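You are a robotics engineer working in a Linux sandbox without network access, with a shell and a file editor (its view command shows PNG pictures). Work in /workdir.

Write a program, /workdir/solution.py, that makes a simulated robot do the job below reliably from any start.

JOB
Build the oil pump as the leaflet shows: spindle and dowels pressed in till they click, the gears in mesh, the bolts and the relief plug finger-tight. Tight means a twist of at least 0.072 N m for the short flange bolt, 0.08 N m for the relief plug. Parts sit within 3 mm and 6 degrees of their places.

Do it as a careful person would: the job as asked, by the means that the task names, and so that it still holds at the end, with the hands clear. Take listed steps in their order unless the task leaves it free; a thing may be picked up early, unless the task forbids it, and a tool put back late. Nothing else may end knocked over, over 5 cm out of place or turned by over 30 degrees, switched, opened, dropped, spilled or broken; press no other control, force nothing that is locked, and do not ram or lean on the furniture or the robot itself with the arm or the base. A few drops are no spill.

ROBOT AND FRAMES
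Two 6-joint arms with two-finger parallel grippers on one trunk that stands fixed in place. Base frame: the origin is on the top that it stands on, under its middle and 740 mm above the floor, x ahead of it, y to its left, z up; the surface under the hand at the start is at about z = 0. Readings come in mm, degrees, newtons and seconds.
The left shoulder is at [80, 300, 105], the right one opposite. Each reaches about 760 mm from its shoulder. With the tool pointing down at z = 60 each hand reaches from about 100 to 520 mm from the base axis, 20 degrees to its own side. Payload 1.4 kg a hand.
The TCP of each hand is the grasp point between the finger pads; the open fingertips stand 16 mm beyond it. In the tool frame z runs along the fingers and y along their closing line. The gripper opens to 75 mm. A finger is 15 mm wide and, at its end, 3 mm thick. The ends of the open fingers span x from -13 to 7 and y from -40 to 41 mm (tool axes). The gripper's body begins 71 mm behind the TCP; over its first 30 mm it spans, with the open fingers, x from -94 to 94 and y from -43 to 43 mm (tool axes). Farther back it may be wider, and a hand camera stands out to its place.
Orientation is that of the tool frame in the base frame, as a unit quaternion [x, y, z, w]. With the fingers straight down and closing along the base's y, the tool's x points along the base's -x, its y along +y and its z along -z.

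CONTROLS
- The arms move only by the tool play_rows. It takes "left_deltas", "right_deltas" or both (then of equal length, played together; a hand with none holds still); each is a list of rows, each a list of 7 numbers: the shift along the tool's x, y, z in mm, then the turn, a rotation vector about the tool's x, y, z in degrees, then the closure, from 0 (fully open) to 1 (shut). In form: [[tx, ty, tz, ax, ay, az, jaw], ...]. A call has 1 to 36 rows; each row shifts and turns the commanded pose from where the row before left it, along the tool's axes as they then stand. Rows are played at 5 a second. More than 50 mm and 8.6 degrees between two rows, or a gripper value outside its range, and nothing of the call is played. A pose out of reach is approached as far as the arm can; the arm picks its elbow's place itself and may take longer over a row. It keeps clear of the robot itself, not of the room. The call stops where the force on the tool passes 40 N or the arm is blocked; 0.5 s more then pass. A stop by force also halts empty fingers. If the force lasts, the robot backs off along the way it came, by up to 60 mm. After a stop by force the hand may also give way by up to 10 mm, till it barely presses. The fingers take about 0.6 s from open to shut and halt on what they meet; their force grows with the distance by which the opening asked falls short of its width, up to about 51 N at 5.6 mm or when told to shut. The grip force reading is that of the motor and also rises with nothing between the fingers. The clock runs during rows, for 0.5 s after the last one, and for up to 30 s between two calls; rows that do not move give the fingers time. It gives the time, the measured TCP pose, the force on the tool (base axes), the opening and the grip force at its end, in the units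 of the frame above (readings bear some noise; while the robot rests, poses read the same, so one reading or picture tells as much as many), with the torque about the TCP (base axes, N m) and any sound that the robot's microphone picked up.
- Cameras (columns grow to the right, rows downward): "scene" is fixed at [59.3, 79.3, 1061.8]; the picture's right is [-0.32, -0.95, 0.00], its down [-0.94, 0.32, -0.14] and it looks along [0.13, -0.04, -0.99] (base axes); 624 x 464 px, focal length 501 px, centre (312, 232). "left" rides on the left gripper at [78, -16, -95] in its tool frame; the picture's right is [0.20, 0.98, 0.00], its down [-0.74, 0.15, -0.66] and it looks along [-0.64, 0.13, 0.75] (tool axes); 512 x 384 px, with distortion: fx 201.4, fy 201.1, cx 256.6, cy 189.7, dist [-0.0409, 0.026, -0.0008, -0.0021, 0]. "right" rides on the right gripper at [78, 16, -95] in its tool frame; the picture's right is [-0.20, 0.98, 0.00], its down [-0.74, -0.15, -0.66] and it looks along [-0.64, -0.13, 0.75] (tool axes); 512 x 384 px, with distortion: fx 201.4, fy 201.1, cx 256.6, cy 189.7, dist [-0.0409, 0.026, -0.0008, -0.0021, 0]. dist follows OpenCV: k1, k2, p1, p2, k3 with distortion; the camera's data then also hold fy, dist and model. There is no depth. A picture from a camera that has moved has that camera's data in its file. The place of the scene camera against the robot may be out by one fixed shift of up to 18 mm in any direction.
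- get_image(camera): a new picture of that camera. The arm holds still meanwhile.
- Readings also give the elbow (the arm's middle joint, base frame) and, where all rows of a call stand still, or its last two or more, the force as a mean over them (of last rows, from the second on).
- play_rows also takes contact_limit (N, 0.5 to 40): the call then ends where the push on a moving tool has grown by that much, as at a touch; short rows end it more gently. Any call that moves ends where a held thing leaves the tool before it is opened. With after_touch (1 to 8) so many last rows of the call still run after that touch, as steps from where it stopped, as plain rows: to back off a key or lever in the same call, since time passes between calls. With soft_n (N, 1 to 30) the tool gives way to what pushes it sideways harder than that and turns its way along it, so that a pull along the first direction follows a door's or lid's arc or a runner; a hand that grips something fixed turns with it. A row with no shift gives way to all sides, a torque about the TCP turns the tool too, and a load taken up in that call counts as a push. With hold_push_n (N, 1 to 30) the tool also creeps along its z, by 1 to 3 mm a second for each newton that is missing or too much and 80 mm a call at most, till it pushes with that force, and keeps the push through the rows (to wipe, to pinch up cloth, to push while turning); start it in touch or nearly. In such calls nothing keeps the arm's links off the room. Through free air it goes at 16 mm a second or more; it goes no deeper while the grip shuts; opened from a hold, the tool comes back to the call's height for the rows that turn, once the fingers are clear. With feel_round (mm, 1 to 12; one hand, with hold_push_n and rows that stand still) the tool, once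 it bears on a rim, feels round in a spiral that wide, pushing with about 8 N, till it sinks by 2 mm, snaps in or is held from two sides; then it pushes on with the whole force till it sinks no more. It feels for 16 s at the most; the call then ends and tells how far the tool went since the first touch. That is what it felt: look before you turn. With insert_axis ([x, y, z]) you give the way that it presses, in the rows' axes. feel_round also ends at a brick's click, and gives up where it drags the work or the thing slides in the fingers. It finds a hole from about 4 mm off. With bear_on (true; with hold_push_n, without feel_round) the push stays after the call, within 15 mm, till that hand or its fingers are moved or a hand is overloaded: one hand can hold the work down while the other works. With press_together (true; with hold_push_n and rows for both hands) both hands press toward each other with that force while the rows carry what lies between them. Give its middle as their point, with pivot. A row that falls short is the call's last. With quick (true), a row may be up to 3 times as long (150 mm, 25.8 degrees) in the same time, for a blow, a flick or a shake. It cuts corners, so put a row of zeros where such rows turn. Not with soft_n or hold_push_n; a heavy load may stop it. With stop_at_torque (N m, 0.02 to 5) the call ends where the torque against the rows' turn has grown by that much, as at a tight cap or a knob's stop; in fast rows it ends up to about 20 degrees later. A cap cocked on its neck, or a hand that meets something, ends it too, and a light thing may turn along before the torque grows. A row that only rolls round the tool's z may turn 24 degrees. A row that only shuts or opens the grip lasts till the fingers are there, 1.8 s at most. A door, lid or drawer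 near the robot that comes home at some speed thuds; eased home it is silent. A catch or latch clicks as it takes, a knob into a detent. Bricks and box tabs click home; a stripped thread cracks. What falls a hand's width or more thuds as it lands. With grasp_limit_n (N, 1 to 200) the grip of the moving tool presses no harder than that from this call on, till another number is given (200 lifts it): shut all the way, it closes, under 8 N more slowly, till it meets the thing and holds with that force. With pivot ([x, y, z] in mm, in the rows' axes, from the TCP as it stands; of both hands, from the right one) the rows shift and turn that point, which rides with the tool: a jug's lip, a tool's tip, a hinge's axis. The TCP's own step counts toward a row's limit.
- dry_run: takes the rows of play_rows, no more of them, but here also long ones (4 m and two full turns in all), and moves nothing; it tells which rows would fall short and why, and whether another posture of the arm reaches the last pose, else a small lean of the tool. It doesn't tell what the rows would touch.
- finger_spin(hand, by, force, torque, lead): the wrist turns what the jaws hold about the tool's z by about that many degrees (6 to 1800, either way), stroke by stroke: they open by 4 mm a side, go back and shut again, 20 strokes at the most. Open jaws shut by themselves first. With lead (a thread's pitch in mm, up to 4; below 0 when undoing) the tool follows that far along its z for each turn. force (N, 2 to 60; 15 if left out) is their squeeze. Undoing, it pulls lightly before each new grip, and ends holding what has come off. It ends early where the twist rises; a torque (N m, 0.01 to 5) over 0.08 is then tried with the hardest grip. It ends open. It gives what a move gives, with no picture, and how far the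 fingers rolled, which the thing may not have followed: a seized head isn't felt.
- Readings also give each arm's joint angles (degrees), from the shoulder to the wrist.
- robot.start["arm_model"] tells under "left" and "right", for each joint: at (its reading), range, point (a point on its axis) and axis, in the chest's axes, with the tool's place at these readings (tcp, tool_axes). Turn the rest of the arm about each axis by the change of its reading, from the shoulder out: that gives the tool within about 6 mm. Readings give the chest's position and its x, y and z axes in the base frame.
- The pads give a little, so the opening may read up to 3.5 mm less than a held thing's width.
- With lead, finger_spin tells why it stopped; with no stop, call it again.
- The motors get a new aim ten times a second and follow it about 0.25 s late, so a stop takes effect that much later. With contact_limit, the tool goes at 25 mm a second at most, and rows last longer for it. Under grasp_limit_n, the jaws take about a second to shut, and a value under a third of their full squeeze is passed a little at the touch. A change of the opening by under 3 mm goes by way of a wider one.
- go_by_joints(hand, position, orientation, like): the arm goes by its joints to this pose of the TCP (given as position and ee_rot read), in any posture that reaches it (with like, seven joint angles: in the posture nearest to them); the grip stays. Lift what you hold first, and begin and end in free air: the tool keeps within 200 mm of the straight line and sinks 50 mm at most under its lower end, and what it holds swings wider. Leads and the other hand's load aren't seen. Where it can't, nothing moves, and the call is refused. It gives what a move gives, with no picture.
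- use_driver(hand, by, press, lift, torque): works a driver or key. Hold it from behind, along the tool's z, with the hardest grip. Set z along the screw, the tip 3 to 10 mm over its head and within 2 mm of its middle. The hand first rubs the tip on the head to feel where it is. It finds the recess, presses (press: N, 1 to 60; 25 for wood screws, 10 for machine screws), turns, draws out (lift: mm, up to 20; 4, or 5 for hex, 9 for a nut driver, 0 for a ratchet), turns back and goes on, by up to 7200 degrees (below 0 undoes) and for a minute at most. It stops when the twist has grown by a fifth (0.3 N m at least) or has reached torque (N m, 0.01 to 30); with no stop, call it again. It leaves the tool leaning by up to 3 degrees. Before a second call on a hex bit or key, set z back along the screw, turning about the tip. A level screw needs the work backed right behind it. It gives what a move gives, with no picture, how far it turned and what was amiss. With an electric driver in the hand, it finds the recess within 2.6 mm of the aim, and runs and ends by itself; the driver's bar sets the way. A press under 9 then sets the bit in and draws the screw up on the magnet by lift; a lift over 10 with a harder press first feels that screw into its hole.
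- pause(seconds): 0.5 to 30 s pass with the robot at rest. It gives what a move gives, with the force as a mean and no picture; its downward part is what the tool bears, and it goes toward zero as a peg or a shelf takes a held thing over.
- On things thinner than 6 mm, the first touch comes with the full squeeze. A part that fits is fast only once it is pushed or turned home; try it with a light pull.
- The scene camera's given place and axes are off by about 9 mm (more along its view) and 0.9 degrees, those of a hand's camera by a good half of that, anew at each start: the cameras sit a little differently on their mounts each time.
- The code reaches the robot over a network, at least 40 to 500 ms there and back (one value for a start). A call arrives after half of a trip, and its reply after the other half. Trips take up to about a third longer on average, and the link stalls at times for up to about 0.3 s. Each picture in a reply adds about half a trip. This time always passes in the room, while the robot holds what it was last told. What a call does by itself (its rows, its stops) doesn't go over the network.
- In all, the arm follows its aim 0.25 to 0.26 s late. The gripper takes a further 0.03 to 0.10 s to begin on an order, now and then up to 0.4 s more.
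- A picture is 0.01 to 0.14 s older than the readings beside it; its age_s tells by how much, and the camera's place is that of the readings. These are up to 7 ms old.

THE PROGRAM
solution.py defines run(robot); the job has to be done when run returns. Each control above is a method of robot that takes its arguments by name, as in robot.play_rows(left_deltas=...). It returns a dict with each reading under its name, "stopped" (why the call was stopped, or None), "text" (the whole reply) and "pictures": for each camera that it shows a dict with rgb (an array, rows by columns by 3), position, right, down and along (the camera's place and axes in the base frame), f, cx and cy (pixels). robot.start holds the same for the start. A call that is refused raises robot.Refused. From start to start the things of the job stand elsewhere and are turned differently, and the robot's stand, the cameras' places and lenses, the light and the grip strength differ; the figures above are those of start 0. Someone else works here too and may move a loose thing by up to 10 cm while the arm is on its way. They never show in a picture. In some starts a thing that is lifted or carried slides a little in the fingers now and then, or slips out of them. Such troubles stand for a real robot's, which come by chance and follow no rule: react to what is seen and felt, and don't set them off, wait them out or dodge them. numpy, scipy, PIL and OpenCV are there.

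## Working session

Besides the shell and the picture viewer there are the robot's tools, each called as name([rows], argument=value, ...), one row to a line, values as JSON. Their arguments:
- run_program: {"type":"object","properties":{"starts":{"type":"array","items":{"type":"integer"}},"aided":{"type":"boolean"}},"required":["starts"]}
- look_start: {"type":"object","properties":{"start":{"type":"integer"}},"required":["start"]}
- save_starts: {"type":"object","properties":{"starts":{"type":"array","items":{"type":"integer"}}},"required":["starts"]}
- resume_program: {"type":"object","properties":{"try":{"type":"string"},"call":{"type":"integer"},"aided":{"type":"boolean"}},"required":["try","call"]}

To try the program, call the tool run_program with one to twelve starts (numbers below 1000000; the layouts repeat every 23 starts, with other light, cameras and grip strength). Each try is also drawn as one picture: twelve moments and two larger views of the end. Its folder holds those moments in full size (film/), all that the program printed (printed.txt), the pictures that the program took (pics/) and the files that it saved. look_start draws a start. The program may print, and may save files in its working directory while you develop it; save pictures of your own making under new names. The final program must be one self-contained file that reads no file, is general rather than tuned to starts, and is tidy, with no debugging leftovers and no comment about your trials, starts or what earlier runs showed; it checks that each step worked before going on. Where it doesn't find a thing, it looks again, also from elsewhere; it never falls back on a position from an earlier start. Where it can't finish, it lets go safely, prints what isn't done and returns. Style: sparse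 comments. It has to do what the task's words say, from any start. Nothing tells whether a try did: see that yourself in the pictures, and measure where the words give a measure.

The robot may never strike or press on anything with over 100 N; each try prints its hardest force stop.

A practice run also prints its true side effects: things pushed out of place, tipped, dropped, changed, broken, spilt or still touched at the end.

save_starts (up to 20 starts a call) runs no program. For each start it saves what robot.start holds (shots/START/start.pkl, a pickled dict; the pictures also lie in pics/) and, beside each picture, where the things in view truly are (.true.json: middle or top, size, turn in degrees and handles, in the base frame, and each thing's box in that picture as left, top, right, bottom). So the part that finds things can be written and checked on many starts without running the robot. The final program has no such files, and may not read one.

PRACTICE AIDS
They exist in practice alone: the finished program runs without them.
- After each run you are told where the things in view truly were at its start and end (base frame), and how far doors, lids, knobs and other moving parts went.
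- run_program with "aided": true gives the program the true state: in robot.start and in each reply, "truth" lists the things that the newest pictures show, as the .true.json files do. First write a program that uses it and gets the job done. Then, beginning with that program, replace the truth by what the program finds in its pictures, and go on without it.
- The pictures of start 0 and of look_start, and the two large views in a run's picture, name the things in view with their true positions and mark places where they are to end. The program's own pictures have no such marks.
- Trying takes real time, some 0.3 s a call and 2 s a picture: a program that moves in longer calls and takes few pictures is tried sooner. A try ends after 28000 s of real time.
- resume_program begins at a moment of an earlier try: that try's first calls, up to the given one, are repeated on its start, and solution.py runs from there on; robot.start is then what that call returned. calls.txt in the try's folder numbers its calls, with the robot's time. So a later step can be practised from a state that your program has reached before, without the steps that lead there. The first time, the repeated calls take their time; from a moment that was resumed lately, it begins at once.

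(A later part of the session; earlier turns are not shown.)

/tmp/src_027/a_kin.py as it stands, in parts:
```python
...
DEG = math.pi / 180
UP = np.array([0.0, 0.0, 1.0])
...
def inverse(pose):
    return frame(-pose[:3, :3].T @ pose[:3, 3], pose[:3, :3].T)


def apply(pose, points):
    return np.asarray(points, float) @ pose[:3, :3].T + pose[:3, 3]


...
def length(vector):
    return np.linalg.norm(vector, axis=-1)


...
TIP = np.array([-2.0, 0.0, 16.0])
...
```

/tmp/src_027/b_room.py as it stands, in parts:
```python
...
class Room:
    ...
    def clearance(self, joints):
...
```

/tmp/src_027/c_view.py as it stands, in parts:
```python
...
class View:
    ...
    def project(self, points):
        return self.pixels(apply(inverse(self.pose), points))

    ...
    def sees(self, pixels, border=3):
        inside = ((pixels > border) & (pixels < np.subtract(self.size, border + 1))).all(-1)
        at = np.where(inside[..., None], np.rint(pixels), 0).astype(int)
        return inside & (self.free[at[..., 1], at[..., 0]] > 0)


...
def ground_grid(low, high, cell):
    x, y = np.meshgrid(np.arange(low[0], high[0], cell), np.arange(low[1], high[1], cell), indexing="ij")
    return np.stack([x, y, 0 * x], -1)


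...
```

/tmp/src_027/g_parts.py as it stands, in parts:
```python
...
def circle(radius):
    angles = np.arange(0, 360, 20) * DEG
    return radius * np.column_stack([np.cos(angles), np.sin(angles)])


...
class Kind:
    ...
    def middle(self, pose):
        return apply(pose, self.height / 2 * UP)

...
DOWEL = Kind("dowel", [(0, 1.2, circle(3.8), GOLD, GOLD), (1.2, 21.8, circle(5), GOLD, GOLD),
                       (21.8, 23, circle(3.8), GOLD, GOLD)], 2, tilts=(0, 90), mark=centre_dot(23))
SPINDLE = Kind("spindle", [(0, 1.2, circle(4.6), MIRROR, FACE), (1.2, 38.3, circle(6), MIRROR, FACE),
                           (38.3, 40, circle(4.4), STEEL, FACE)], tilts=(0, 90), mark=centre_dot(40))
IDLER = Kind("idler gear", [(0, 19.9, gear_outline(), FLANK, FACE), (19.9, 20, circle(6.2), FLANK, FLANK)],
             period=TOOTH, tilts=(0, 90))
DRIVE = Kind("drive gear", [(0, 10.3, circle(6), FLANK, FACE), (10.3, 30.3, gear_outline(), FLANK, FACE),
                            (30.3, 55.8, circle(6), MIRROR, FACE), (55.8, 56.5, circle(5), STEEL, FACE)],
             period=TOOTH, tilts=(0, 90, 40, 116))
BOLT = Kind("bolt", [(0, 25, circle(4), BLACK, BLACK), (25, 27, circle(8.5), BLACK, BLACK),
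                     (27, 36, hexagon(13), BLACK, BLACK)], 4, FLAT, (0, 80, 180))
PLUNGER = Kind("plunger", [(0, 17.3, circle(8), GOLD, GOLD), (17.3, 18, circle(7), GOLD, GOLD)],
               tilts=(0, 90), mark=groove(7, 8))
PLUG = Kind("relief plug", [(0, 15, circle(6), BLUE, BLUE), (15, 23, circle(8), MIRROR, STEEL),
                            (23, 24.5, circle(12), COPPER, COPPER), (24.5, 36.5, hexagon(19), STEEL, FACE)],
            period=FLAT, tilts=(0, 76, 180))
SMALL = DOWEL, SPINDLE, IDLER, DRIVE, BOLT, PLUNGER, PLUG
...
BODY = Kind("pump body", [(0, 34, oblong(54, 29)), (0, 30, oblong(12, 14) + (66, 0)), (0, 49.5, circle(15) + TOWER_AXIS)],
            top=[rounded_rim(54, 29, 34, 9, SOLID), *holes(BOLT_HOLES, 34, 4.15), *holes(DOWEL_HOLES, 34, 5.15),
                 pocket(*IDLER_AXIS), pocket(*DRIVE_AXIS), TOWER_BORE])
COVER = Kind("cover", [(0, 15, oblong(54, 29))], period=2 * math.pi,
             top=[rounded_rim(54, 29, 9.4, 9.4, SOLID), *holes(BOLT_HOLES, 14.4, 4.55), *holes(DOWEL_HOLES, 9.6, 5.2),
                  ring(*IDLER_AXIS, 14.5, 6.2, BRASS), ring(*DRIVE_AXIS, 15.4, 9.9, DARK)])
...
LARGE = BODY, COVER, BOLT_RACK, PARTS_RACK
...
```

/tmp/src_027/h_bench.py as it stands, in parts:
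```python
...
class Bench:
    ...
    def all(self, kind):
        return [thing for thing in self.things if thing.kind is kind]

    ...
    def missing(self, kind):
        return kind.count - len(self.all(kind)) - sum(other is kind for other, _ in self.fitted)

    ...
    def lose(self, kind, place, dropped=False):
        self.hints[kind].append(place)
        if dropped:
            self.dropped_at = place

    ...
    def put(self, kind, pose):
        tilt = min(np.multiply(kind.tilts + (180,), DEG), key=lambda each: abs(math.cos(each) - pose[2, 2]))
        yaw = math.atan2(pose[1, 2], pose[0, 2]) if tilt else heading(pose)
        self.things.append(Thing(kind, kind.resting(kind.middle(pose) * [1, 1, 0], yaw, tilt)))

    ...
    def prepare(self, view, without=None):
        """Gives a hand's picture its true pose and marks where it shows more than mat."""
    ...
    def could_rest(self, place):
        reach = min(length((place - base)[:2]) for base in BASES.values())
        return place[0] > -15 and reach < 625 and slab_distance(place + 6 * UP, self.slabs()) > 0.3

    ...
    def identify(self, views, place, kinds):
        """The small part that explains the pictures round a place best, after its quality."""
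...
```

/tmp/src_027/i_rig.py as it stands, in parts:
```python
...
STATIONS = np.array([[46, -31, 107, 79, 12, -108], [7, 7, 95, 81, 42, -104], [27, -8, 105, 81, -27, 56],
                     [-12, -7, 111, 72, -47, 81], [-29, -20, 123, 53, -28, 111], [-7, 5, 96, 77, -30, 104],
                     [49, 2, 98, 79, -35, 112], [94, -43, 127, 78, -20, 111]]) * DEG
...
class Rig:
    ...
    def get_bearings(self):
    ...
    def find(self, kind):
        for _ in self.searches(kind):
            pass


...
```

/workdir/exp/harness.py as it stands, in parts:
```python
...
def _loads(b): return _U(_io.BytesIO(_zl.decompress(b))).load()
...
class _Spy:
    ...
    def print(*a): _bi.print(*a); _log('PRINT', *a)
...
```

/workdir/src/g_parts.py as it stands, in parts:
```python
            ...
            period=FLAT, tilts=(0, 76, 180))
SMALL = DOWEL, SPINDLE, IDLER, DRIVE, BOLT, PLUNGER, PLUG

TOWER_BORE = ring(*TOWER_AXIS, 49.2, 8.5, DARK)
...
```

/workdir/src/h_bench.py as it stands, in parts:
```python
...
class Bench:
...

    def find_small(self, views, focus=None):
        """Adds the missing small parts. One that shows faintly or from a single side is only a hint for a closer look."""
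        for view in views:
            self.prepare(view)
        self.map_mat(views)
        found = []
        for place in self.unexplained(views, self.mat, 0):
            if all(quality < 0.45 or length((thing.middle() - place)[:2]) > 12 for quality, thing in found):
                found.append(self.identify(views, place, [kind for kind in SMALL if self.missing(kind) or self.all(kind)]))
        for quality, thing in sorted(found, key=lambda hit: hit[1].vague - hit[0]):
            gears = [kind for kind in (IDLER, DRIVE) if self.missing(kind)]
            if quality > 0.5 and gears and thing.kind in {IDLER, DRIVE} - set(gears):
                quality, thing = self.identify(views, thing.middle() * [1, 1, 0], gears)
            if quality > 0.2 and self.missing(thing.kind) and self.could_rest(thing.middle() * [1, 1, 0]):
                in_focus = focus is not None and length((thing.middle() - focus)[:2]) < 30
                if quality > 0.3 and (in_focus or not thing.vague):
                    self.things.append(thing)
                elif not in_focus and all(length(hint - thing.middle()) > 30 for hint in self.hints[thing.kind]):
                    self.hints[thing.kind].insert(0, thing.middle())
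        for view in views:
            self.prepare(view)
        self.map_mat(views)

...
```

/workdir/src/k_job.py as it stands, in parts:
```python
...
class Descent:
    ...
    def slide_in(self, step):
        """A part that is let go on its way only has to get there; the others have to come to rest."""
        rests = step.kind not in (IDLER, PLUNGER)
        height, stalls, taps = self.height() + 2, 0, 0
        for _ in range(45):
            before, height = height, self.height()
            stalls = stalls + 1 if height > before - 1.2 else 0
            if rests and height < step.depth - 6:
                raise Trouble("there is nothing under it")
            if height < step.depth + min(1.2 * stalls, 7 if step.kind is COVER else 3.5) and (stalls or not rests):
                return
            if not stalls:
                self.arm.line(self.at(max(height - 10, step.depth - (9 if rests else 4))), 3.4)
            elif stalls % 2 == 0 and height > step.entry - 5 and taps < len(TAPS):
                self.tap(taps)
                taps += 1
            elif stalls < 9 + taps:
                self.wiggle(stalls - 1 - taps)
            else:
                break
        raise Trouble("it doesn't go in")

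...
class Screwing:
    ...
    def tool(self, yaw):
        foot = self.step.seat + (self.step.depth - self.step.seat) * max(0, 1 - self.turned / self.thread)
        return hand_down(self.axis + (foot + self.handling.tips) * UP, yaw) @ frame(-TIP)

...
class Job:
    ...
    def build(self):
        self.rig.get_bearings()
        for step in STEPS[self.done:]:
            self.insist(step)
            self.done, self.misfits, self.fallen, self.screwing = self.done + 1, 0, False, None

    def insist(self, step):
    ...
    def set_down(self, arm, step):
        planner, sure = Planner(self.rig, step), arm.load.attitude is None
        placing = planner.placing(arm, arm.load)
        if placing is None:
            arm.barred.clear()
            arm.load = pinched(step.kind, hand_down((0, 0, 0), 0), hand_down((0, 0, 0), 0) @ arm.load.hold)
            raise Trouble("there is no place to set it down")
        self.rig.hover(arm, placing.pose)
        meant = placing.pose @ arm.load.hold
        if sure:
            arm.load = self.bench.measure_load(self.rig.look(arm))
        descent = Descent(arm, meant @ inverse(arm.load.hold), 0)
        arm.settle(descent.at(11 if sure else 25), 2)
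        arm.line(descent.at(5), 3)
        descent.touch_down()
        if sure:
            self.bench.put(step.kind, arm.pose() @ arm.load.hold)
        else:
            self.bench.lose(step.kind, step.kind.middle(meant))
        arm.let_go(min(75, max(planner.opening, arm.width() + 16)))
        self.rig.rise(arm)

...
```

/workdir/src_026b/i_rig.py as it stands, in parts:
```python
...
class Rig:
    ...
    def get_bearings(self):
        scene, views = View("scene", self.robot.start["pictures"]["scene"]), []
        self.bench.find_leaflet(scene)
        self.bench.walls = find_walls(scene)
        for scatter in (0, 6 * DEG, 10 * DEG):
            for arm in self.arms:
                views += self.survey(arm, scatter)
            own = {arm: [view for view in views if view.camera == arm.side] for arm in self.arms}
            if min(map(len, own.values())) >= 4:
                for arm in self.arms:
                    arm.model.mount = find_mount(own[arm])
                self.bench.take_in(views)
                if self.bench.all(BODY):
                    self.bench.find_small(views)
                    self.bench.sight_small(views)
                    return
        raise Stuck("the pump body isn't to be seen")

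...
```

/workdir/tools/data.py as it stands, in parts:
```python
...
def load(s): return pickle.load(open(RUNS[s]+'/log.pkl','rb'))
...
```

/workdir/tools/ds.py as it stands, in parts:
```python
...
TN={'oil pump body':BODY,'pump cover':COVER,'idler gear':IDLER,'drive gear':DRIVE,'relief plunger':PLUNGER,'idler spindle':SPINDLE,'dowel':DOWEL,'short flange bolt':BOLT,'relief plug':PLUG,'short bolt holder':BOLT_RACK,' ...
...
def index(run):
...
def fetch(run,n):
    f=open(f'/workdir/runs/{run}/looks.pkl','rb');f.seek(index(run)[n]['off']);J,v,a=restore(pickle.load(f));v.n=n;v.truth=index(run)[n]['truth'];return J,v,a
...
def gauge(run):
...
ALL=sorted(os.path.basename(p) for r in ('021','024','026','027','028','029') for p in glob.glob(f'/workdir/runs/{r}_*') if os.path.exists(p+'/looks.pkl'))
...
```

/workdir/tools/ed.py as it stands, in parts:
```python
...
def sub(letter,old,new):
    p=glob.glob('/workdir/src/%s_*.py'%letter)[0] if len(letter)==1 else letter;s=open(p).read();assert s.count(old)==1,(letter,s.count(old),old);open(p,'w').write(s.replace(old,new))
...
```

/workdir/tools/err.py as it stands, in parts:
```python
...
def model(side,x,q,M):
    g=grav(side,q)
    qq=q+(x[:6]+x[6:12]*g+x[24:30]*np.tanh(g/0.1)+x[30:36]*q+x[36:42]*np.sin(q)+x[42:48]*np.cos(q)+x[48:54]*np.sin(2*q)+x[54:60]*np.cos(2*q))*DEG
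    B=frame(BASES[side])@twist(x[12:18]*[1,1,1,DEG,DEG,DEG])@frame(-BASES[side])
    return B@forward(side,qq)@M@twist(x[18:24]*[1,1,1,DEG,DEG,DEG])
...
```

```bash
cd /workdir/tools; cat ed.py; cat > /tmp/e1.py <<'E'
exec(open('/workdir/tools/ed.py').read())
sub('h','''            gears = [kind for kind in (IDLER, DRIVE) if self.missing(kind)]
            if quality > 0.5 and gears and thing.kind in {IDLER, DRIVE} - set(gears):
                quality, thing = self.identify(views, thing.middle() * [1, 1, 0], gears)
            if quality > 0.2 and self.missing(thing.kind) and self.could_rest(thing.middle() * [1, 1, 0]):
                in_focus = focus is not None and length((thing.middle() - focus)[:2]) < 30
''','''            in_focus = focus is not None and length((thing.middle() - focus)[:2]) < 30
            if quality > 0.5 and thing.kind in GEARS and self.could_rest(thing.middle() * [1, 1, 0]):
                quality, thing = self.tell_gears(views, quality, thing, in_focus)
            if quality > 0.2 and self.missing(thing.kind) and self.could_rest(thing.middle() * [1, 1, 0]):
''')
sub('h','''    def find_small(self, views, focus=None):''','''    def tell_gears(self, views, quality, thing, in_focus):
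        """The gears look alike from afar. Of two that seem to be of one kind, the one seen closely is believed."""
        other, twins = GEARS[thing.kind is GEARS[0]], self.all(thing.kind)
        if self.missing(other) and twins and in_focus and not thing.vague:
            self.things.remove(twins[0])
            self.lose(other, twins[0].middle())
        elif self.missing(other) and not self.missing(thing.kind):
            quality, thing = self.identify(views, thing.middle() * [1, 1, 0], [other])
            thing.vague |= bool(twins)
        return quality, thing

    def find_small(self, views, focus=None):''')
sub('g','''SMALL = DOWEL, SPINDLE, IDLER, DRIVE, BOLT, PLUNGER, PLUG
''','''SMALL, GEARS = (DOWEL, SPINDLE, IDLER, DRIVE, BOLT, PLUNGER, PLUG), (IDLER, DRIVE)
''')
sub('i','''                if self.bench.all(BODY):
''','''                if self.bench.all(BODY) and (scatter or not any(map(self.bench.missing, LARGE))):
''')
sub('k','''        self.rig.get_bearings()
''','''        self.rig.get_bearings()
        for kind in (COVER, *SMALL):
            with contextlib.suppress(Trouble):
                self.rig.find(kind)
''')
sub('k','''min(1.2 * stalls, 7 if step.kind is COVER else 3.5)''','''min(1.2 * stalls, 7)''')
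sub('k','''        if sure:
            self.bench.put(''','''        if sure and self.misfits < 2:
            self.bench.put(''')
E
python3 /tmp/e1.py; cat ../src/j_plan.py; cat t4.py
```

```text
import glob
def sub(letter,old,new):
    p=glob.glob('/workdir/src/%s_*.py'%letter)[0] if len(letter)==1 else letter;s=open(p).read();assert s.count(old)==1,(letter,s.count(old),old);open(p,'w').write(s.replace(old,new))
def swap(letter,start,end,new):
    p=glob.glob('/workdir/src/%s_*.py'%letter)[0] if len(letter)==1 else letter;s=open(p).read();assert s.count(start)==1,(letter,s.count(start),start);i=s.index(start);j=s.index(end,i+1) if end else len(s);open(p,'w').write(s[:i]+new+s[j:])


# ---------------------------------------------------------------- planning

# From the foot: the fingertips' height on a standing part and the pads' place on a lying one.
# Then the least and most that the fingers may read on it, and how far they open to let it go.
Handling = collections.namedtuple("Handling", "tips lying least most release")
HANDLING = {DOWEL: Handling(15, 17, 6, 11, 18), SPINDLE: Handling(29, 33, 8, 13, 20),
            IDLER: Handling(12, 14, 32, 40, 46), DRIVE: Handling(42, 48, 8, 13, 22),
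            BOLT: Handling(29.3, 26, 5, 18, 24), PLUNGER: Handling(11, 12, 12, 17, 25),
            PLUG: Handling(28.5, 24, 9, 25, 34), COVER: Handling(2, 0, 54, 60, 70),
            BODY: Handling(14, 0, 54, 61, 75)}

# Heights of the part's foot in the body: where it first meets something, would lodge if dropped, is let go, and ends.
Step = collections.namedtuple("Step", "kind place entry lodged depth seat")
STEPS = ([Step(DOWEL, hole, 34, 31, 23, 23) for hole in DOWEL_HOLES]
         + [Step(SPINDLE, IDLER_AXIS, 14, 10, 3, 3), Step(IDLER, IDLER_AXIS, 43, 36, 25, 14),
            Step(DRIVE, DRIVE_AXIS, 23.7, 22, 4, 4), Step(COVER, (0, 0), 60, 36, 34, 34.3)]
         + [Step(BOLT, hole, 49, 31.5, 31.5, 24) for hole in BOLT_HOLES]
         + [Step(PLUNGER, TOWER_AXIS, 49.5, 49.5, 40.5, 8), Step(PLUG, TOWER_AXIS, 49.5, 31.3, 31.3, 26.8)])
PRESSED, LAID, PITCH = (DOWEL, SPINDLE), (IDLER, DRIVE, COVER, PLUNGER), {BOLT: 1.25, PLUG: 1.5}

Reach = collections.namedtuple("Reach", "cost pose")
Grasp = collections.namedtuple("Grasp", "cost thing arm pose opening load")
Seating = collections.namedtuple("Seating", "cost pose swing")  # swing: how far the hand can turn from there, clockwise
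Placing = collections.namedtuple("Placing", "moves pose")  # moves: how often it has to be set down after this

LEANS = np.array([0, 10, -10, 20, -20, 30, -30, 37, -37, 44, -44]) * DEG


def cheapest(options):
    return min(filter(None, options), key=lambda option: option[0], default=None)


def slant(hold):
    """The lean at which the hand holds its part upright."""
    return math.atan2(-hold[0, 2], -hold[2, 2])


def squared(hold):
    """A hold once the flat pads have centred and straightened the part."""
    hold = frame(TIP, rot(np.cross(hold[:3, 2], unit(hold[:3, 2] * [1, 0, 1])))) @ frame(-TIP) @ hold
    return shifted(hold, (0, -hold[1, 3], 0))


def pinched(kind, tool, pose):
    """The load that a hand has after closing anyhow on a part."""
    hold = inverse(tool) @ pose
    return Load(kind, shifted(hold, (0, -apply(hold, kind.centre)[1], 0)), tool[:3, :3])


def column(arm, room, pose, below, above, least, give=3):
    """How well the hand can come to a pose and go on straight down, or None."""
    posture = arm.model.posture(pose, give, 3)
    if posture is None or arm.is_barred(reached := arm.model.tool(posture)) or room.clearance(posture) < least:
        return None
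    stops = [shifted(reached, z * UP) for z in np.arange(-below, 0, 9)] + [backed(reached, min(z, above)) for z in (0, 8, 18, 30, 45, 99)]
    postures = [arm.model.posture(stop, 12, 1) for stop in stops]
    gap = -1 if any(each is None for each in postures) else room.clearance(np.array(postures)).min()
    tilt = length(reached[:3, 2] - pose[:3, 2]) / DEG
    cramp = max(0, 12 - arm.model.margin(posture))
    return Reach(5 * tilt + 0.3 * max(0, 12 - gap) ** 2 + 0.5 * cramp, reached) if gap > least else None


def ways_to_take(kind, pose, lean):
    """Sets of tool poses, each with a cost, that give the same hold on a part."""
    handling, axis = HANDLING[kind], pose[:3, 2]

    def tool(point, yaw, deeper=0):
        placed = hand_down(apply(pose, point), yaw, lean) @ frame(deeper * UP - TIP)
        return shifted(placed, max(0, 1 - apply(placed, [(-8, 0, 16), (6, 0, 16)])[:, 2].min()) * UP)

    if kind in LARGE:
        return [[(abs(x) / 2, tool((kind.centre[0] + x, 0, handling.tips), heading(pose) + turn))]
                for x in (0, 16, -16) for turn in (0, math.pi)]
    if abs(axis[2]) < 0.95:
        return [[(0, tool(handling.lying * UP, math.atan2(axis[1], axis[0]) + turn, 4))] for turn in (0, math.pi)]
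    turns = np.arange(0, 360, 20 if kind is IDLER else 15) * DEG
    return [[(abs(wrap(turn, FLAT)) / DEG * (kind in PITCH), tool((handling.tips if axis[2] > 0 else 9) * UP, heading(pose) + math.pi / 2 + turn))
             for turn in turns]]


class Planner:
    """Works out how a part gets to its seat, if need be by way of the bench and the other hand."""

    def __init__(self, rig, step, thing=None):
        self.rig, self.bench, self.step, self.kind, self.thing = rig, rig.bench, step, step.kind, thing
        release = HANDLING[step.kind].release
        self.opening = min(75, release + 12)
        self.wide = {arm: rig.room(arm, self.opening, thing) for arm in rig.arms}
        self.narrow = {arm: rig.room(arm, release, thing) for arm in rig.arms}
        self.seatings = {}

    def grasps(self, pose, leans):
        for lean, arm in itertools.product(leans, self.rig.arms):
            for ways in ways_to_take(self.kind, pose, lean):
                options, now = [], arm.pose()
                for cost, tool in ways:
                    if reach := column(arm, self.wide[arm], tool, 0, CARRY, 2.5):
                        cost += reach.cost + abs(lean) / DEG + 2 * length(tool[:3, 0] - now[:3, 0])
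                        load = Load(self.kind, squared(inverse(reach.pose) @ pose))
                        options.append(Grasp(cost, self.thing, arm, reach.pose, self.opening, load))
                if options:
                    yield cheapest(options)

    def seat_yaws(self):
        if self.kind is COVER:
            return [0.0]
        if self.kind is DRIVE:
            return np.arange(9) * TOOTH - heading(self.bench.seat_of(IDLER))
        return np.arange(0, -360, -10) * DEG

    def seating(self, arm, hold):
        """The best pose with the part just over its seat, or None."""
        key = arm, round(slant(hold) / DEG), self.kind in (COVER, DRIVE) and tuple(np.round(hold[0], 1))
        if key not in self.seatings:
            steep = abs(slant(hold)) > (6 if self.kind in PITCH else 23) * DEG
            self.seatings[key] = None if steep or self.bench.missing(BODY) else cheapest(self.seatings_for(arm, hold))
        return self.seatings[key]

    def seatings_for(self, arm, hold):
        step, body, reaches = self.step, self.bench.body().pose, []
        foot = apply(body, (*step.place, step.entry + 4))
        for yaw in self.seat_yaws():
            tool = frame(foot, body[:3, :3] @ rot_z(yaw)) @ inverse(hold)
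            below = min(foot[2] - (step.seat if step.kind in PITCH else step.depth), apply(tool, TIP)[2] - max(step.entry, 34) - 6)
            reaches.append(column(arm, self.narrow[arm], tool, max(below, 9 * (step.kind is IDLER)), CARRY - foot[2], 1))
        for k, reach in enumerate(reaches):
            run = list(itertools.takewhile(bool, (reaches * 2)[k:k + (19 if step.kind in PITCH else 1)]))
            flats = (len(run) - 1) // 6
            if run and (flats or step.kind not in PITCH):
                cost = max(each.cost for each in run[:6 * flats + 1]) + (60 / flats if flats else 0)
                cost -= 0.12 * min(apply(inverse(reach.pose), body[:3, 3])[0], 20)
                yield Seating(cost, shifted(reach.pose, foot - (reach.pose @ hold)[:3, 3]), flats * FLAT)

    def awkwardness(self):
        """The cost of the best seating, however the part is held."""
        for lean in LEANS[:5]:
            holds = [inverse(ways[0][1]) for ways in ways_to_take(self.kind, frame(), lean)]
            if best := cheapest(self.seating(arm, hold) for arm in self.rig.arms for hold in holds):
                return best.cost + abs(lean) / DEG
        return 300

    def moves_from(self, pose):
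        """How often a part that rests in this pose has to be set down before it can be fitted."""
        if pose[2, 2] < 0.95:
            moves, wanted = (2, 0) if pose[2, 2] > -0.2 else (3, 90 * DEG)
            costs = [grasp.cost for grasp in self.grasps(pose, LEANS[9:]) if abs(slant(grasp.load.hold) - wanted) < 50 * DEG]
            return moves + max(0, min(costs) - 55) / 100 if costs else 9
        grasps = list(self.grasps(pose, LEANS[:1]))
        return 0 if any(grasp.cost < 16 and self.seating(grasp.arm, grasp.load.hold) for grasp in grasps) else 1 if grasps else 9

    def free_places(self, arm):
        places = ground_grid((110, -620), (470, 621), 20).reshape(-1, 3)
        own, far = (length(places - BASES[each.side]) for each in (arm, self.rig.other(arm)))
        space = self.bench.space_at(places, self.thing) - length(self.kind.corners[:, :2]).max()
        worth = np.minimum(space, 60) - 0.3 * np.maximum(far - 400, 0) - 0.3 * np.maximum(own - 390, 0)
        worth += self.rig.random.uniform(0, 8, len(places))
        worth[(space < 14) | (own < 190) | (own > 465)] = -np.inf
        for _ in range(24):
            if worth.max() > -np.inf:
                place = places[worth.argmax()]
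                worth[length(places - place) < 45] = -np.inf
                yield place

    def placing(self, arm, load):
        """The best way to set a load down, or None. It is brought as near upright as the hand can lean."""
        _, hold, attitude = load
        if attitude is None:
            leans = slant(hold) - np.copysign([0, 90 * DEG, math.pi], slant(hold))
            attitude = hand_down((0, 0, 0), 0, next(lean for lean in leans if abs(lean) < 56 * DEG))[:3, :3]
        best, upright = None, attitude[2] @ hold[:3, 2]
        for k, place in enumerate(self.free_places(arm)):
            reaches = []
            for yaw in np.arange(0, 360, 15) * DEG:
                tool = frame(rotation=rot_z(yaw) @ attitude)
                lowest = apply(tool @ hold, self.kind.corners)[:, 2].min()
                tool = shifted(tool, place - (*self.kind.middle(tool @ hold)[:2], lowest))
                reaches.append(column(arm, self.wide[arm], tool, 0, CARRY, 5))
            for reach in sorted(filter(None, reaches), key=lambda each: each.cost)[:24 if self.kind is COVER or abs(upright) < 0.95 else 1]:
                best = cheapest([best, Placing(self.moves_from(reach.pose @ hold) + reach.cost / 100, reach.pose)])
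                if best.moves < (0.04 + 0.02 * k if upright > 0.95 else 2.1 if upright > -0.2 else 3.1):
                    return best
        return best

    def direct_grasp(self):
        for leans in (LEANS[:1], LEANS[1:5] if self.thing.tilt() < 0.3 else LEANS[1:]):
            best = cheapest(grasp._replace(cost=grasp.cost + seating.cost) for grasp in self.grasps(self.thing.pose, leans)
                            if (seating := self.seating(grasp.arm, grasp.load.hold)))
            if best:
                return best
        return None

    def relay_grasp(self):
        best, grasps = None, self.grasps(self.thing.pose, LEANS)
        for grasp in sorted(grasps, key=lambda each: each.cost + 2 * abs(slant(each.load.hold)) / DEG)[:6]:
            if placing := self.placing(grasp.arm, grasp.load):
                best = cheapest([best, grasp._replace(cost=grasp.cost + 100 * (1 + placing.moves))])
                if placing.moves < 1:
                    break
        return best

    def rough_grasp(self):
        """Any pinch that gets the part out of where it is; at need the fingertips may graze its neighbours."""
        kind, thing, pinches = self.kind, self.thing, []
        corners, centre = apply(thing.pose, kind.corners), apply(thing.pose, kind.centre)
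        heights = np.arange(corners[:, 2].min() + 2, corners[:, 2].max() - 4, 3)
        for yaw in thing.yaw() + np.arange(0, 360, 15) * DEG:
            local = (corners - centre) @ rot_z(yaw)
            (span, width, _), middle = np.ptp(local, axis=0), (local[:, 1].min() + local[:, 1].max()) / 2
            for lean, along, height in itertools.product((0, 15, -15, 30, -30), (0, 0.14, -0.14, 0.28, -0.28), heights if width < 66 else ()):
                tip = centre * [1, 1, 0] + rot_z(yaw) @ (along * span, middle, height)
                cost = width + abs(lean) / 2 + 80 * abs(along) + 2 * abs(height + 6 - centre[2])
                pinches.append((cost, hand_down(tip, yaw, lean * DEG) @ frame(-TIP), width))
        for graze in (1.5, 5, 10):
            for (cost, tool, width), arm in itertools.product(sorted(pinches, key=lambda pinch: pinch[0]), self.rig.arms):
                opening, room = min(75, width + (22 if thing.vague and graze < 5 else 12)), copy.copy(self.wide[arm])
                room.spheres = np.vstack([arm_spheres(arm.side, each) for each in (opening, min(width, HANDLING[kind].most))])
                room.spheres[room.spheres[:, 4] < 4, 4] -= graze
                if reach := column(arm, room, tool, 0, CARRY, 1, give=9):
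                    return Grasp(cost + 10 * graze, thing, arm, reach.pose, opening, pinched(kind, reach.pose, thing.pose))
        return None

    def viewpoint(self, arm, pose):
        """A pose near this one from which the load shows against the mat, with the body beside it."""
        view, room, body = copy.copy(self.rig.last_view[arm.side]), self.rig.room(arm), self.bench.body()
        view.opening, view.load = arm.width(), arm.load
        self.bench.prepare(view)
        options = []
        for radius, angle in itertools.product((25, 50, 75, 100, 130, 160), np.arange(0, 360, 20) * DEG):
            posture = arm.model.posture(shifted(raised(pose, arm.load), radius * rot_z(angle)[:, 0]), 9, 2)
            if posture is not None and room.clearance(posture) > 10 and not arm.is_barred(tool := arm.model.tool(posture)):
                view.pose = tool @ arm.model.mount
                rays = apply(tool @ arm.load.hold, self.kind.box) - view.pose[:3, 3]
                behind = np.vstack([view.pose[:3, 3] + rays * (z - view.pose[2, 3]) / np.minimum(rays[:, 2:], -20) for z in (0, 16, 32, 48)])
                cost = 5 * max(0, 6 - self.bench.space_at(behind).min()) - 250 * self.bench.share_seen(view, body, 25)
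                options.append(Reach(cost + 0.2 * radius + 0.3 * length(view.pose[:3, 3] - body.pose[:3, 3]), tool))
        return cheapest(options).pose if options else pose


def plan_body_shift(rig, steps):
    """If the next seat is awkward: a grasp on the pump body and the short shift that suits all remaining steps best."""
    body, now = rig.bench.body(), Planner(rig, steps[0]).awkwardness()
    if now < 70:
        return None
    carry, home, options = steps[0]._replace(kind=BODY), body.spot, []
    grasps = sorted(Planner(rig, carry).grasps(home.pose, LEANS[:7]), key=lambda grasp: grasp.cost)
    outline = apply(home.pose, np.vstack([BODY.top[0].points, BODY.corners])) * [1, 1, 0]
    for radius, angle in itertools.product((22, 42, 80), np.arange(0, 360, 30) * DEG):
        shift = radius * rot_z(angle)[:, 0]
        body.spot = Spot(shifted(home.pose, shift))
        swept = np.vstack([outline + share * shift for share in np.linspace(0.2, 1, 5)])
        if rig.bench.space_at(swept, body).min() > 6 and Planner(rig, steps[0]).awkwardness() < now - 20:
            rooms = Planner(rig, carry).wide
            if grasp := next((each for each in grasps if column(each.arm, rooms[each.arm], shifted(each.pose, shift), 0, CARRY, 2.5)), None):
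                worst = max(Planner(rig, step).awkwardness() for step in steps if step is steps[0] or step.kind in PITCH)
                options.append((worst + radius ** 2 / 100, grasp, shift))
    body.spot = home
    return cheapest(options)[1:] if options else None
from data import *
exec(source('h'))
K=kinds(globals())
for s in eval(sys.argv[1]):
    st,vs=raw_views(s,globals());t0=time.time();sv=vs[:16]
    if not os.path.exists(f'/tmp/B0_{s}.pkl'):
        B=Bench({k:ArmModel(k) for k in SIDES})
        for k in SIDES: B.models[k].mount=PREP[s]['mount'][k]
        sc=View('scene',st['pictures']['scene']);B.find_leaflet(sc);B.walls=find_walls(sc);B.take_in(sv)
        pickle.dump(B,open(f'/tmp/B0_{s}.pkl','wb'))
    B=pickle.load(open(f'/tmp/B0_{s}.pkl','rb'));B.mat=None;t1=time.time()
    for k,v in Bench(B.models).__dict__.items(): B.__dict__.setdefault(k,v)
    for t in B.things+B.fixtures: t.__dict__.setdefault('vague',False)
    for th in B.things+B.fixtures: th.kind=[k for k in LARGE+(POLE,PLATE) if k.name==th.kind.name][0]
    found=B.find_small(sv);t2=time.time();pickle.dump(B,open(f'/tmp/B1_{s}.pkl','wb'));n0=len(B.sightings);B.sight_small(sv);t3=time.time()
    pickle.dump(B,open(f'/tmp/B2_{s}.pkl','wb'))
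    truth=list(st['truth'])
    for v in sv:
        for t in v.truth:
            if not any(u['name']==t['name'] and length(np.subtract(u['centre'],t['centre']))<4 for u in truth): truth.append(t)
    Gg=gauge(globals(),B,truth);L=[t for t in truth if t['name']=='leaflet'][0];D=inverse(Gg@frame([*L['centre'][:2],0],rot_z(L['yaw']*DEG))@frame([0,-96.5,0]))@B.leaflet
    errs=[];miss=[]
    for t in truth:
        k=K.get(KIND.get(t['name']))
        if k:
            e=[(length(th.middle()-apply(Gg,t['centre'])),abs(th.tilt()/DEG-t['tilt'])) for th in B.all(k)]
            if e and min(e)[0]<6 and min(e)[1]<10: errs.append(min(e)[0])
            else: miss.append((t['name'],t['centre']))
    print(s,'n',n0,len(B.sightings),'leaf',D[:2,3].round(),'%.1f'%(heading(D)/DEG),'fix',np.ravel([(inverse(Gg)@f.pose)[:2,3] for f in B.fixtures]).round().astype(int),'err %.1f %.1f'%(np.mean(errs),max(errs)),'extra',[(t.kind.name,t.middle().round()) for t in B.things if t.kind in SMALL and min(length(t.middle()-apply(Gg,u['centre'])) for u in truth)>8],'hints',{k.name:np.round(v).tolist() for k,v in B.hints.items() if v},'MISS' if miss else '',miss,'t %.0f %.0f %.0f'%(t1-t0,t2-t1,t3-t2),flush=True)
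```

```bash
cd /workdir; tools/mkh "PATIENCE=600"; python3 -c "import ast;ast.parse(open('solution.py').read())"; cd tools; cat t5.py | head -60; OMP_NUM_THREADS=1 T=200 ./par t5.py "[13,19]" 2>&1 | tail -8 | cut -c1-400
```

```text
from data import *
exec(source())
mode=sys.argv[2] if len(sys.argv)>2 else ''
class Fake:
    class Refused(Exception): pass
    def __init__(s,st):
        s.start=st;s.r={k:v for k,v in st.items() if k!='pictures'};s.t=0
        s.P={k:frame(st[k+'_position'],Rotation.from_quat(st[k+'_ee_rot']).as_matrix()) for k in SIDES};s.w=0;s.gap=(99,)
    def dry_run(s,**kw): assert len(list(kw.values())[0])<=36; return {'text':'','stopped':None}
    def play_rows(s,**kw):
        k='left' if 'left_deltas' in kw else 'right';rows=kw[k+'_deltas'];assert len(rows)<=36
        for r in rows:
            assert length(np.array(r[:3]))<=50 and length(np.array(r[3:6]))<=(25.8 if kw.get('quick') else 8.6) and 0<=r[6]<=1
            s.P[k]=s.P[k]@frame(r[:3],rot(np.array(r[3:6])*DEG));q=solve_joints(k,s.P[k])
            if q is None or joint_margin(q)<-1.9*DEG: print('  OUT OF REACH',q/DEG if q is not None else None)
        s.t+=0.2*len(rows)+0.8;w=75*(1-rows[-1][6])
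        s.r.update({k+'_position':s.P[k][:3,3],k+'_ee_rot':Rotation.from_matrix(s.P[k][:3,:3]).as_quat(),k+'_gripper_width':max(w,s.w),k+'_gripper_force':20*(w<s.w),k+'_wrist_torque':[0,0,.16],'text':'','stopped':None})
        if 'stop_at_torque' in kw: s.r['stopped']='torque grew'
        return dict(s.r)
W={DOWEL:8.4,SPINDLE:10.4,IDLER:36.8,DRIVE:11.2,BOLT:12,PLUNGER:14.4,PLUG:18,COVER:57.6}
Bench.locate=lambda s,v,t,p=0:t.pose;Bench.measure_load=lambda s,v:v.load;Bench.read_teeth=lambda s,v,k:True;Bench.shows_fitted=lambda s,v,k:True
Descent.slide_in=lambda s,d:s.arm.line(s.at(d.depth));Descent.press_in=lambda s,e:s.arm.line(s.at(e.depth));Descent.touch_down=lambda s:s.arm.line(s.at(0))
def wrapm(c,n,f):
    o=getattr(c,n)
    def g(*a,**k): r=o(*a,**k);f(r,*a);return r
    setattr(c,n,g)
wrapm(Job,'pick_up',lambda r,j,st:out.append('%s%s%d'%(st.kind.name[:3],r.side[0].upper(),round(slant(r.load.hold)/DEG))))
wrapm(Job,'set_down',lambda r,j,a,st:out.append('>(%d,%d)'%tuple(j.bench.things[-1].middle()[:2])))
def lose(B,kind,place,dropped=False):
    a=J.holder()
    if a: B.put(kind,a.pose()@a.load.hold);out.append('ROUGH')
Bench.lose=lose
wrapm(Job,'insert',lambda r,j,st,a,se:out.append('=%d%s;'%(se.cost,'/%d'%round(se.swing/DEG) if se.swing else '')))
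wrapm(Job,'choose_grasp',lambda r,j,st,th:(setattr(F,'w',W[st.kind]),r.cost>12 and out.append('c%d'%r.cost)))
def trace(c,n):
    o=getattr(c,n)
    def g(*a,**k):
        t=time.time()
        try: return o(*a,**k)
        except Trouble as e:
            out.append('!'+n[0])
            if os.environ.get('V'): print(n,e,STEPS[J.done].kind.name,a[2][:3,3] if n=='hover' else '','yaw %.0f tilt %.0f'%(heading(a[2])/DEG,math.acos(-a[2][2,2])/DEG) if n=='hover' else '','%.1fs'%(time.time()-t),flush=True)
            raise
    setattr(c,n,g)
trace(Rig,'hover')
sb=Job.shift_body
def sb_(j,st,g,sh): F.w=57;out.append('SHIFT%s%d(%d,%d)'%(g.arm.side[0],g.cost,*sh[:2]));sb(j,st,g,sh)
Job.shift_body=sb_
for s in eval(sys.argv[1]):
    st,vs=raw_views(s,globals());F=Fake(st);J=Job(F);R=J.rig;B=pickle.load(open(f'/tmp/B2_{s}.pkl','rb'));out=[];t0=time.time()
    for th in B.things+B.fixtures: th.kind=[k for k in LARGE+SMALL+(POLE,PLATE) if k.name==th.kind.name][0]
    for k,v in B.hints.items():
        k=[x for x in SMALL if x.name==k.name][0]
        if v and B.missing(k): B.things.append(Thing(k,frame([120,375,0] if s==32 else v[-1]*[1,1,0])))
    B.hints=collections.defaultdict(list)
    rng=np.random.default_rng(s);B.map_mat([])
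    if mode=='moved':
        for th in B.things:
            if th.kind in SMALL+(COVER,BODY) and rng.random()<0.6:
                for _ in range(50):
          ~~~~~~~~~^^^^^^^^^^^^^
  File "/workdir/tools/data.py", line 19, in raw_views
    st,log=load(s);out=[]
           ~~~~^^^
  File "/workdir/tools/data.py", line 3, in load
    def load(s): return pickle.load(open(RUNS[s]+'/log.pkl','rb'))
                                         ~~~~^^^
KeyError: 19
```

```bash
cd /workdir/tools; sed -n 60,90p t5.py; OMP_NUM_THREADS=1 T=200 ./par t5.py "[36,42]" 2>&1 | tail -8 | cut -c1-400
```

```text
                for _ in range(50):
                    new=th.kind.resting(th.middle()*[1,1,0]+rng.uniform(50,100)*rot_z(rng.uniform(0,6.3))[:,0],rng.uniform(0,6.3),rng.choice(th.kind.tilts)*DEG)
                    if B.space_at(apply(new,np.vstack([th.kind.corners]+[e.points for e in th.kind.top]))*[1,1,0],th).min()>2 and th.kind.middle(new)[0]>30: th.spot.pose=new;break
                out.append('[%s%d]'%(th.kind.name[:3],round(th.tilt()/DEG)))
    if mode=='lying':
        for th in B.things:
            if th.kind in SMALL and rng.random()<0.5: th.spot.pose=th.kind.resting(th.middle()*[1,1,0],rng.uniform(0,6.3),rng.choice(th.kind.tilts[1:]+(180,)*(th.kind in (DOWEL,SPINDLE)))*DEG);out.append('[%s%d]'%(th.kind.name[:3],round(th.tilt()/DEG)))
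    J.bench=R.bench=B
    for a in R.arms: a.model=B.models[a.side];R.last_view[a.side]=[v for v in vs if v.camera==a.side][0]
    def look(a): v=copy.copy(R.last_view[a.side]);v.load=a.load;return v
    R.look=look
    def gb():
        for a in R.arms: out.append('s%d'%len(R.survey(a)))
    R.get_bearings=gb;R.searches=lambda k:[] if B.all(k) else (_ for _ in ()).throw(Stuck('lost'))
    import signal,traceback
    def alarm(a,f): raise Stuck('TIME '+' '.join(x.name for x in traceback.extract_stack(f)[2:9]))
    signal.signal(signal.SIGALRM,alarm);signal.alarm(int(os.environ.get('T',170)))
    try: J.build()
    except Stuck as e: out.append('FAILED %s %s'%(e,np.round(B.letdowns)))
    signal.alarm(0);print(s,'L%d'%(s%23),' '.join(out),'sim %.0f cpu %.0f'%(F.t,time.time()-t0),flush=True)
36 L13 s7 s7 dowL0 =8; dowL0 =8; spiL0 =9; idlL0 =1; driL0 =-1; covL0 =0; c31 c30 bolL0 =30/180; c30 c29 bolL0 =29/180; c29 c29 bolL0 =29/180; SHIFTr7(19,10) c38 c38 bolL0 =33/180; pluL0 =8; c44 c40 relL0 =29/180; sim 758 cpu 50
42 L19 s6 s7 c13 dowL0 =11; dowL0 =8; spiR0 =9; idlR0 =2; driR0 =1; covR0 =0; SHIFTr4(42,0) c35 c34 bolR0 =34/180; c39 c36 bolR0 =36/180; c31 c29 bolR0 =29/180; c43 c39 bolR0 =33/180; pluR0 =8; c36 c36 relR0 =36/180; sim 746 cpu 62
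```

```bash
cd /workdir/tools; export OMP_NUM_THREADS=1; for r in ../runs/027_* ../runs/024_*; do echo -n "$(awk '/take_in/{exit} /PIC left/{l++} /PIC right/{r++} END{print l"/"r}' $r/out.txt) "; done; echo; cat ../src/b_room.py; cat > /tmp/q.py <<'E'
exec(open('/workdir/tools/ds.py').read())
J,v,a=fetch('027_start59',3)
for arm in J.rig.arms[:1]:
    room=J.rig.room(arm,floor=80)
    for s in STATIONS:
        T=arm.model.tool(s);C=T@arm.model.mount
        print((s/DEG).round(),room.clearance(s).round(1),apply(T,TIP).round(),C[:3,3].round(),C[:3,2].round(2))
E
python3 /tmp/q.py
```

```text
7/7 7/7 7/7 7/7 7/7 7/7 7/7 7/7 7/7 7/7 7/7 7/7 7/7 7/7 7/7 7/7 7/7 7/7 7/7 7/7 7/7 7/7 7/7 7/7 


# ---------------------------------------------------- obstacles and routes

def arm_spheres(side, opening, load=()):
    """Rows of link number, centre in that link's frame and radius."""
    half, off = opening / 2, (-16 if side == "left" else 16)
    rows = [(0, 0, 0, -75, 39), (0, 18, 0, -20, 46)]
    rows += [(1, 0, 0, z, 33) for z in (20, 60, 105, 155, 205)] + [(1, 0, 0, 264, 52), (2, -55, 0, 55, 48)]
    rows += [(2, -60, 0, z, 34) for z in (110, 155, 200)] + [(3, 0, 0, 0, 42), (3, -62, 0, 68, 38)]
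    rows += [(6, -44, 0, -166, 36), (6, -44, 0, -125, 36), (6, -44, 0, -95, 40)]
    rows += [(6, 86, off, -103, 19), (6, 55, off, -108, 12), (6, 25, off / 2, -112, 12)]
    for s in (-1, 1):
        rows += [(6, -62, s * 30, -82, 25), (6, -20, s * 30, -80, 22), (6, -55, s * (half + 32), -66, 20),
                 (6, -28, s * (half + 20), -52, 20), (6, -4, s * (half + 13), -54, 14)]
        for z, back, radius in ((14, -9, 2), (6, -15, 2.5), (-4, -22, 3.5), (-16, -32, 5), (-32, -46, 9)):
            rows += [(6, x, s * (half + radius - 0.5), z, radius) for x in np.linspace(back + radius, 6.5 - radius, 3)]
    return np.array(rows + [(6, *sphere) for sphere in load], float)


def sphere_centres(side, joints, spheres):
    frames = link_frames(side, joints)[..., spheres[:, 0].astype(int), :, :]
    return np.einsum("...ij,...j->...i", frames[..., :3, :3], spheres[:, 1:4]) + frames[..., :3, 3]


def outside(a, b):
    """The distance from the overlap of two shapes at right angles, given those from each."""
    return np.hypot(np.maximum(a, 0), np.maximum(b, 0)) + np.minimum(np.maximum(a, b), 0)


def slab_distance(points, slabs):
    """Each slab is the inverse of its middle's pose and its half sizes with the corners' radius."""
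    poses, sizes = (np.array(column) for column in zip(*slabs))
    local = np.tensordot(points, poses[:, :3, :3], (-1, -1)) + poses[:, :3, 3]
    x, y, z = np.moveaxis(abs(local) - sizes[:, :3], -1, 0)
    return outside(outside(x + sizes[:, 3], y + sizes[:, 3]) - sizes[:, 3], z).min(-1)


def sphere_gap(a, radii_a, b, radii_b):
    return (length(a[..., :, None, :] - b[..., None, :, :]) - radii_a[:, None] - radii_b).min((-1, -2))


def leaflet_distance(points, pose):
    """The pose is the middle of the leaflet's foot line, with y pointing behind it."""
    x, y, z = np.moveaxis(apply(inverse(pose), points), -1, 0)
    return outside(abs(x) - 215, np.maximum(0.42 * z - 0.907 * y - 4, z - 270))


class Room:
    """What one arm has to keep clear of."""

    def __init__(self, model, spheres, other, slabs, leaflet=None, walls=(), floor=0.0):
        self.model, self.spheres, self.other, self.slabs = model, spheres, other, slabs
        self.leaflet, self.walls, self.floor = leaflet, walls, floor

    def clearance(self, joints):
        points, radii = self.model.centres(joints, self.spheres), self.spheres[:, 4]
        trunk, hand, moving = self.spheres[:, 0] <= 1, self.spheres[:, 0] == 6, self.spheres[:, 0] >= 1
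        outer = points[..., moving, :]
        gaps = [outer[..., 2] - np.where(radii[moving] < 4, self.floor, max(self.floor, 0)), slab_distance(outer, self.slabs)]
        gaps += [offset - outer[..., :2] @ normal for normal, offset in self.walls]
        if self.leaflet is not None:
            gaps.append(leaflet_distance(outer, self.leaflet))
        own = sphere_gap(points[..., hand, :], radii[hand], points[..., trunk, :], radii[trunk])
        return np.min([(np.min(gaps, 0) - radii[moving]).min(-1), 0.5 * own + 1, 0.6 * sphere_gap(points, radii, *self.other)], 0)

    def passable(self, a, b, margin):
        steps = np.linspace(a, b, 3 + int(abs(b - a).max() / (2.5 * DEG)))
        gaps = self.clearance(steps)
        away = np.minimum(gaps[0] + abs(steps - a).max(1) * 20, gaps[-1] + abs(steps - b).max(1) * 20)
        return bool((gaps >= np.minimum(margin, away - 2)).all())

    def route(self, start, goal, margin, random):
        """Postures from start to goal with clear straight joint moves between them, or None."""
        if self.passable(start, goal, margin):
            return [start, goal]
        spread = np.array([14, 16, 22, 22, 12, 35]) * DEG
        vias = start + (goal - start) * random.random((500, 1))
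        vias += random.normal(size=(500, 6)) * spread * random.uniform(0.3, 1.5, (500, 1))
        vias = np.clip(vias, JOINT_LOW + 5 * DEG, JOINT_HIGH - 4 * DEG)
        vias = vias[(self.clearance(vias) > margin) & (vias[:, 2] > 30 * DEG)]
        vias = vias[np.argsort(length((vias - start) / spread) + length((vias - goal) / spread))][:120]
        first, last = [], []
        for via in vias:
            ends = self.passable(start, via, margin), self.passable(via, goal, margin)
            if all(ends):
                return [start, via, goal]
            first += [via] * ends[0]
            last += [via] * ends[1]
        for a, b in itertools.product(first[:12], last[:12]):
            if self.passable(a, b, margin):
                return [start, a, b, goal]
        return NoneTraceback (most recent call last):
  File "/tmp/q.py", line 1, in <module>
    exec(open('/workdir/tools/ds.py').read())
    ~~~~^^^^^^^^^^^^^^^^^^^^^^^^^^^^^^^^^^^^^
  File "<string>", line 2, in <module>
  File "<string>", line 1, in <module>
ModuleNotFoundError: No module named 'common'
```

```bash
cd /workdir/tools; export OMP_NUM_THREADS=1 PYTHONPATH=/workdir/tools; python3 /tmp/q.py; grep -n "JOINT_LOW\|JOINT_HIGH" ../src/a_kin.py | head -3; ls *.py | tr '\n' ' '; grep -l "STATIONS" *.py
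```

```text
87:JOINT_LOW = np.array([-148, -88, 27, -88, -88, -118]) * DEG
88:JOINT_HIGH = np.array([148, 118, 175, 88, 88, 118]) * DEG
140:    return float(min(((joints - JOINT_LOW) / [1, 1, 2, 1, 1, 1]).min(), (JOINT_HIGH - joints).min()))
a1.py a10.py a10b.py a11.py a2.py a20.py a21.py a22.py a23.py a24.py a3.py a3b.py a4.py a5.py a6.py a7.py a8.py a9.py cases.py common.py data.py ds.py e1.py e2.py e3.py ed.py en.py err.py err2.py ev.py ev_show.py fa.py fing.py fits.py fr.py geo.py id.py idt.py idt2.py lay.py lk.py m1.py m2.py m3.py m4.py m5.py m6.py mk_t.py mont.py nb.py p1.py pm.py prep.py r1.py rp.py show.py sm.py sub.py surv.py t1.py t2.py t3.py t4.py t5.py tab.py v1.py v2.py v3.py v4.py e1.pyTraceback (most recent call last):
  File "/tmp/q.py", line 1, in <module>
    exec(open('/workdir/tools/ds.py').read())
    ~~~~^^^^^^^^^^^^^^^^^^^^^^^^^^^^^^^^^^^^^
  File "<string>", line 2, in <module>
  File "<string>", line 1, in <module>
  File "/workdir/tools/common.py", line 3, in <module>
    from mont import mont
  File "/workdir/tools/mont.py", line 1, in <module>
    import cv2,numpy as np,sys
ModuleNotFoundError: No module named 'cv2'
```

```bash
cd /workdir/tools; export OMP_NUM_THREADS=1; cp /tmp/q.py q.py; python3 q.py
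```

```text
[  46.  -31.  107.   79.   12. -108.] 9.2 [156. 513. 234.] [ 83. 521. 351.] [ 0.57 -0.12 -0.82]
[   7.    7.   95.   81.   42. -104.] 12.1 [342. 488. 196.] [353. 476. 332.] [-0.07  0.01 -1.  ]
[ 27.  -8. 105.  81. -27.  56.] 12.0 [304. 298. 178.] [278. 266. 309.] [ 0.17  0.31 -0.94]
[-12.  -7. 111.  72. -47.  81.] 12.1 [264.  91. 200.] [261. 117. 335.] [ 0.03 -0.11 -0.99]
[-29. -20. 123.  53. -28. 111.] 10.9 [248.  57. 167.] [230.  56. 303.] [ 0.12  0.09 -0.99]
[ -7.   5.  96.  77. -30. 104.] 12.2 [353. 136. 173.] [380. 124. 307.] [-0.22  0.17 -0.96]
[ 49.   2.  98.  79. -35. 112.] 12.1 [358. 437. 188.] [378. 474. 319.] [-0.23 -0.25 -0.94]
[ 94. -43. 127.  78. -20. 111.] 6.6 [146. 470. 169.] [171. 474. 304.] [-0.25 -0.08 -0.97]
```

```bash
cd /workdir/tools; export OMP_NUM_THREADS=1; cat > q.py <<'E'
exec(open('/workdir/tools/ds.py').read())
L=pickle.load(open('/workdir/layouts.pkl','rb'))
missed=[]
for run in [r for r in ALL if r[:3] in('026','027','024')]:
    st=glob.glob(f'/workdir/runs/{run}/state_0_*')[0];B=_loads(open(st,'rb').read()).bench;G=gauge(run)
    for t in L[int(run[9:])%23]:
        k=TN.get(t['name'])
        if k and not any(length((th.middle()-apply(G,t['centre']))[:2])<25 for th in B.all(k)): missed.append(t['centre']);print(run,t['name'],t['centre'],'hint' if getattr(B,'hints',{}).get(k) else '')
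run='027_start59';ns=[n for n in index(run) if n<50]
st=glob.glob(f'/workdir/runs/{run}/state_0_*')[0];J=_loads(open(st,'rb').read());B=J.bench
vs=[fetch(run,n)[1] for n in ns]
for v in vs: B.prepare(v)
P=ground_grid((0,-700),(640,700),5)+15*UP
def cover(v): 
    l=apply(inverse(v.pose),P);return v.sees(v.project(P),8)&(l[...,2]>0.62*length(l))
C=sum(cover(v).astype(int) for v in vs)
im=cv2.applyColorMap(np.clip(C*42,0,255).astype(np.uint8),cv2.COLORMAP_JET);im=cv2.resize(im,None,fx=4,fy=4,interpolation=0)
def px(c): return int((c[1]+700)/5*4),int(c[0]/5*4)
for l in L.values():
    for t in l:
        if t['name'] in TN: cv2.circle(im,px(t['centre']),2,(0,0,0),-1)
for c in missed: cv2.circle(im,px(c),7,(255,255,255),2)
cv2.imwrite('/workdir/v/a.png',im[::-1,::-1])
E
python3 q.py
```

```text
024_start11 idler spindle [346.0, 330.0, 20.0] 
024_start14 short flange bolt [403.0, 225.0, 18.0] 
024_start14 pump parts holder [270.0, 380.0, 7.0] 
024_start3 dowel [141.0, 431.0, 12.0] 
024_start6 short flange bolt [332.0, -181.0, 18.0] 
024_start8 short flange bolt [337.0, -407.0, 18.0] 
024_start8 short flange bolt [294.0, -360.0, 18.0] 
026_start49 dowel [422.0, 527.0, 12.0] hint
026_start49 relief plunger [170.0, 338.0, 9.0] hint
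026_start51 short flange bolt [252.0, -344.0, 18.0] hint
026_start58 drive gear [314.0, 345.0, 28.0] hint
026_start59 idler spindle [516.0, 396.0, 20.0] 
026_start59 pump parts holder [270.0, 380.0, 7.0] 
026_start60 pump parts holder [270.0, 380.0, 7.0] 
026_start61 dowel [138.0, 296.0, 12.0] 
026_start65 short flange bolt [151.0, -279.0, 18.0] hint
026_start65 short bolt holder [265.0, -390.0, 11.0] 
026_start66 relief plunger [89.0, 56.0, 9.0] hint
026_start66 dowel [278.0, 308.0, 12.0] hint
027_start51 drive gear [358.0, 375.0, 28.0] hint
027_start51 short flange bolt [252.0, -344.0, 18.0] hint
027_start58 drive gear [314.0, 345.0, 28.0] hint
027_start59 idler gear [414.0, 299.0, 10.0] 
027_start59 pump parts holder [270.0, 380.0, 7.0] 
027_start59 drive gear [266.0, 515.0, 28.0] 
027_start61 dowel [138.0, 296.0, 12.0] hint
027_start64 short flange bolt [203.0, -348.0, 18.0] hint
027_start64 drive gear [201.0, 356.0, 28.0] hint
027_start65 short flange bolt [151.0, -279.0, 18.0] hint
027_start65 short bolt holder [265.0, -390.0, 11.0] 
027_start66 relief plunger [89.0, 56.0, 9.0] 
027_start66 dowel [278.0, 308.0, 12.0] hint
```

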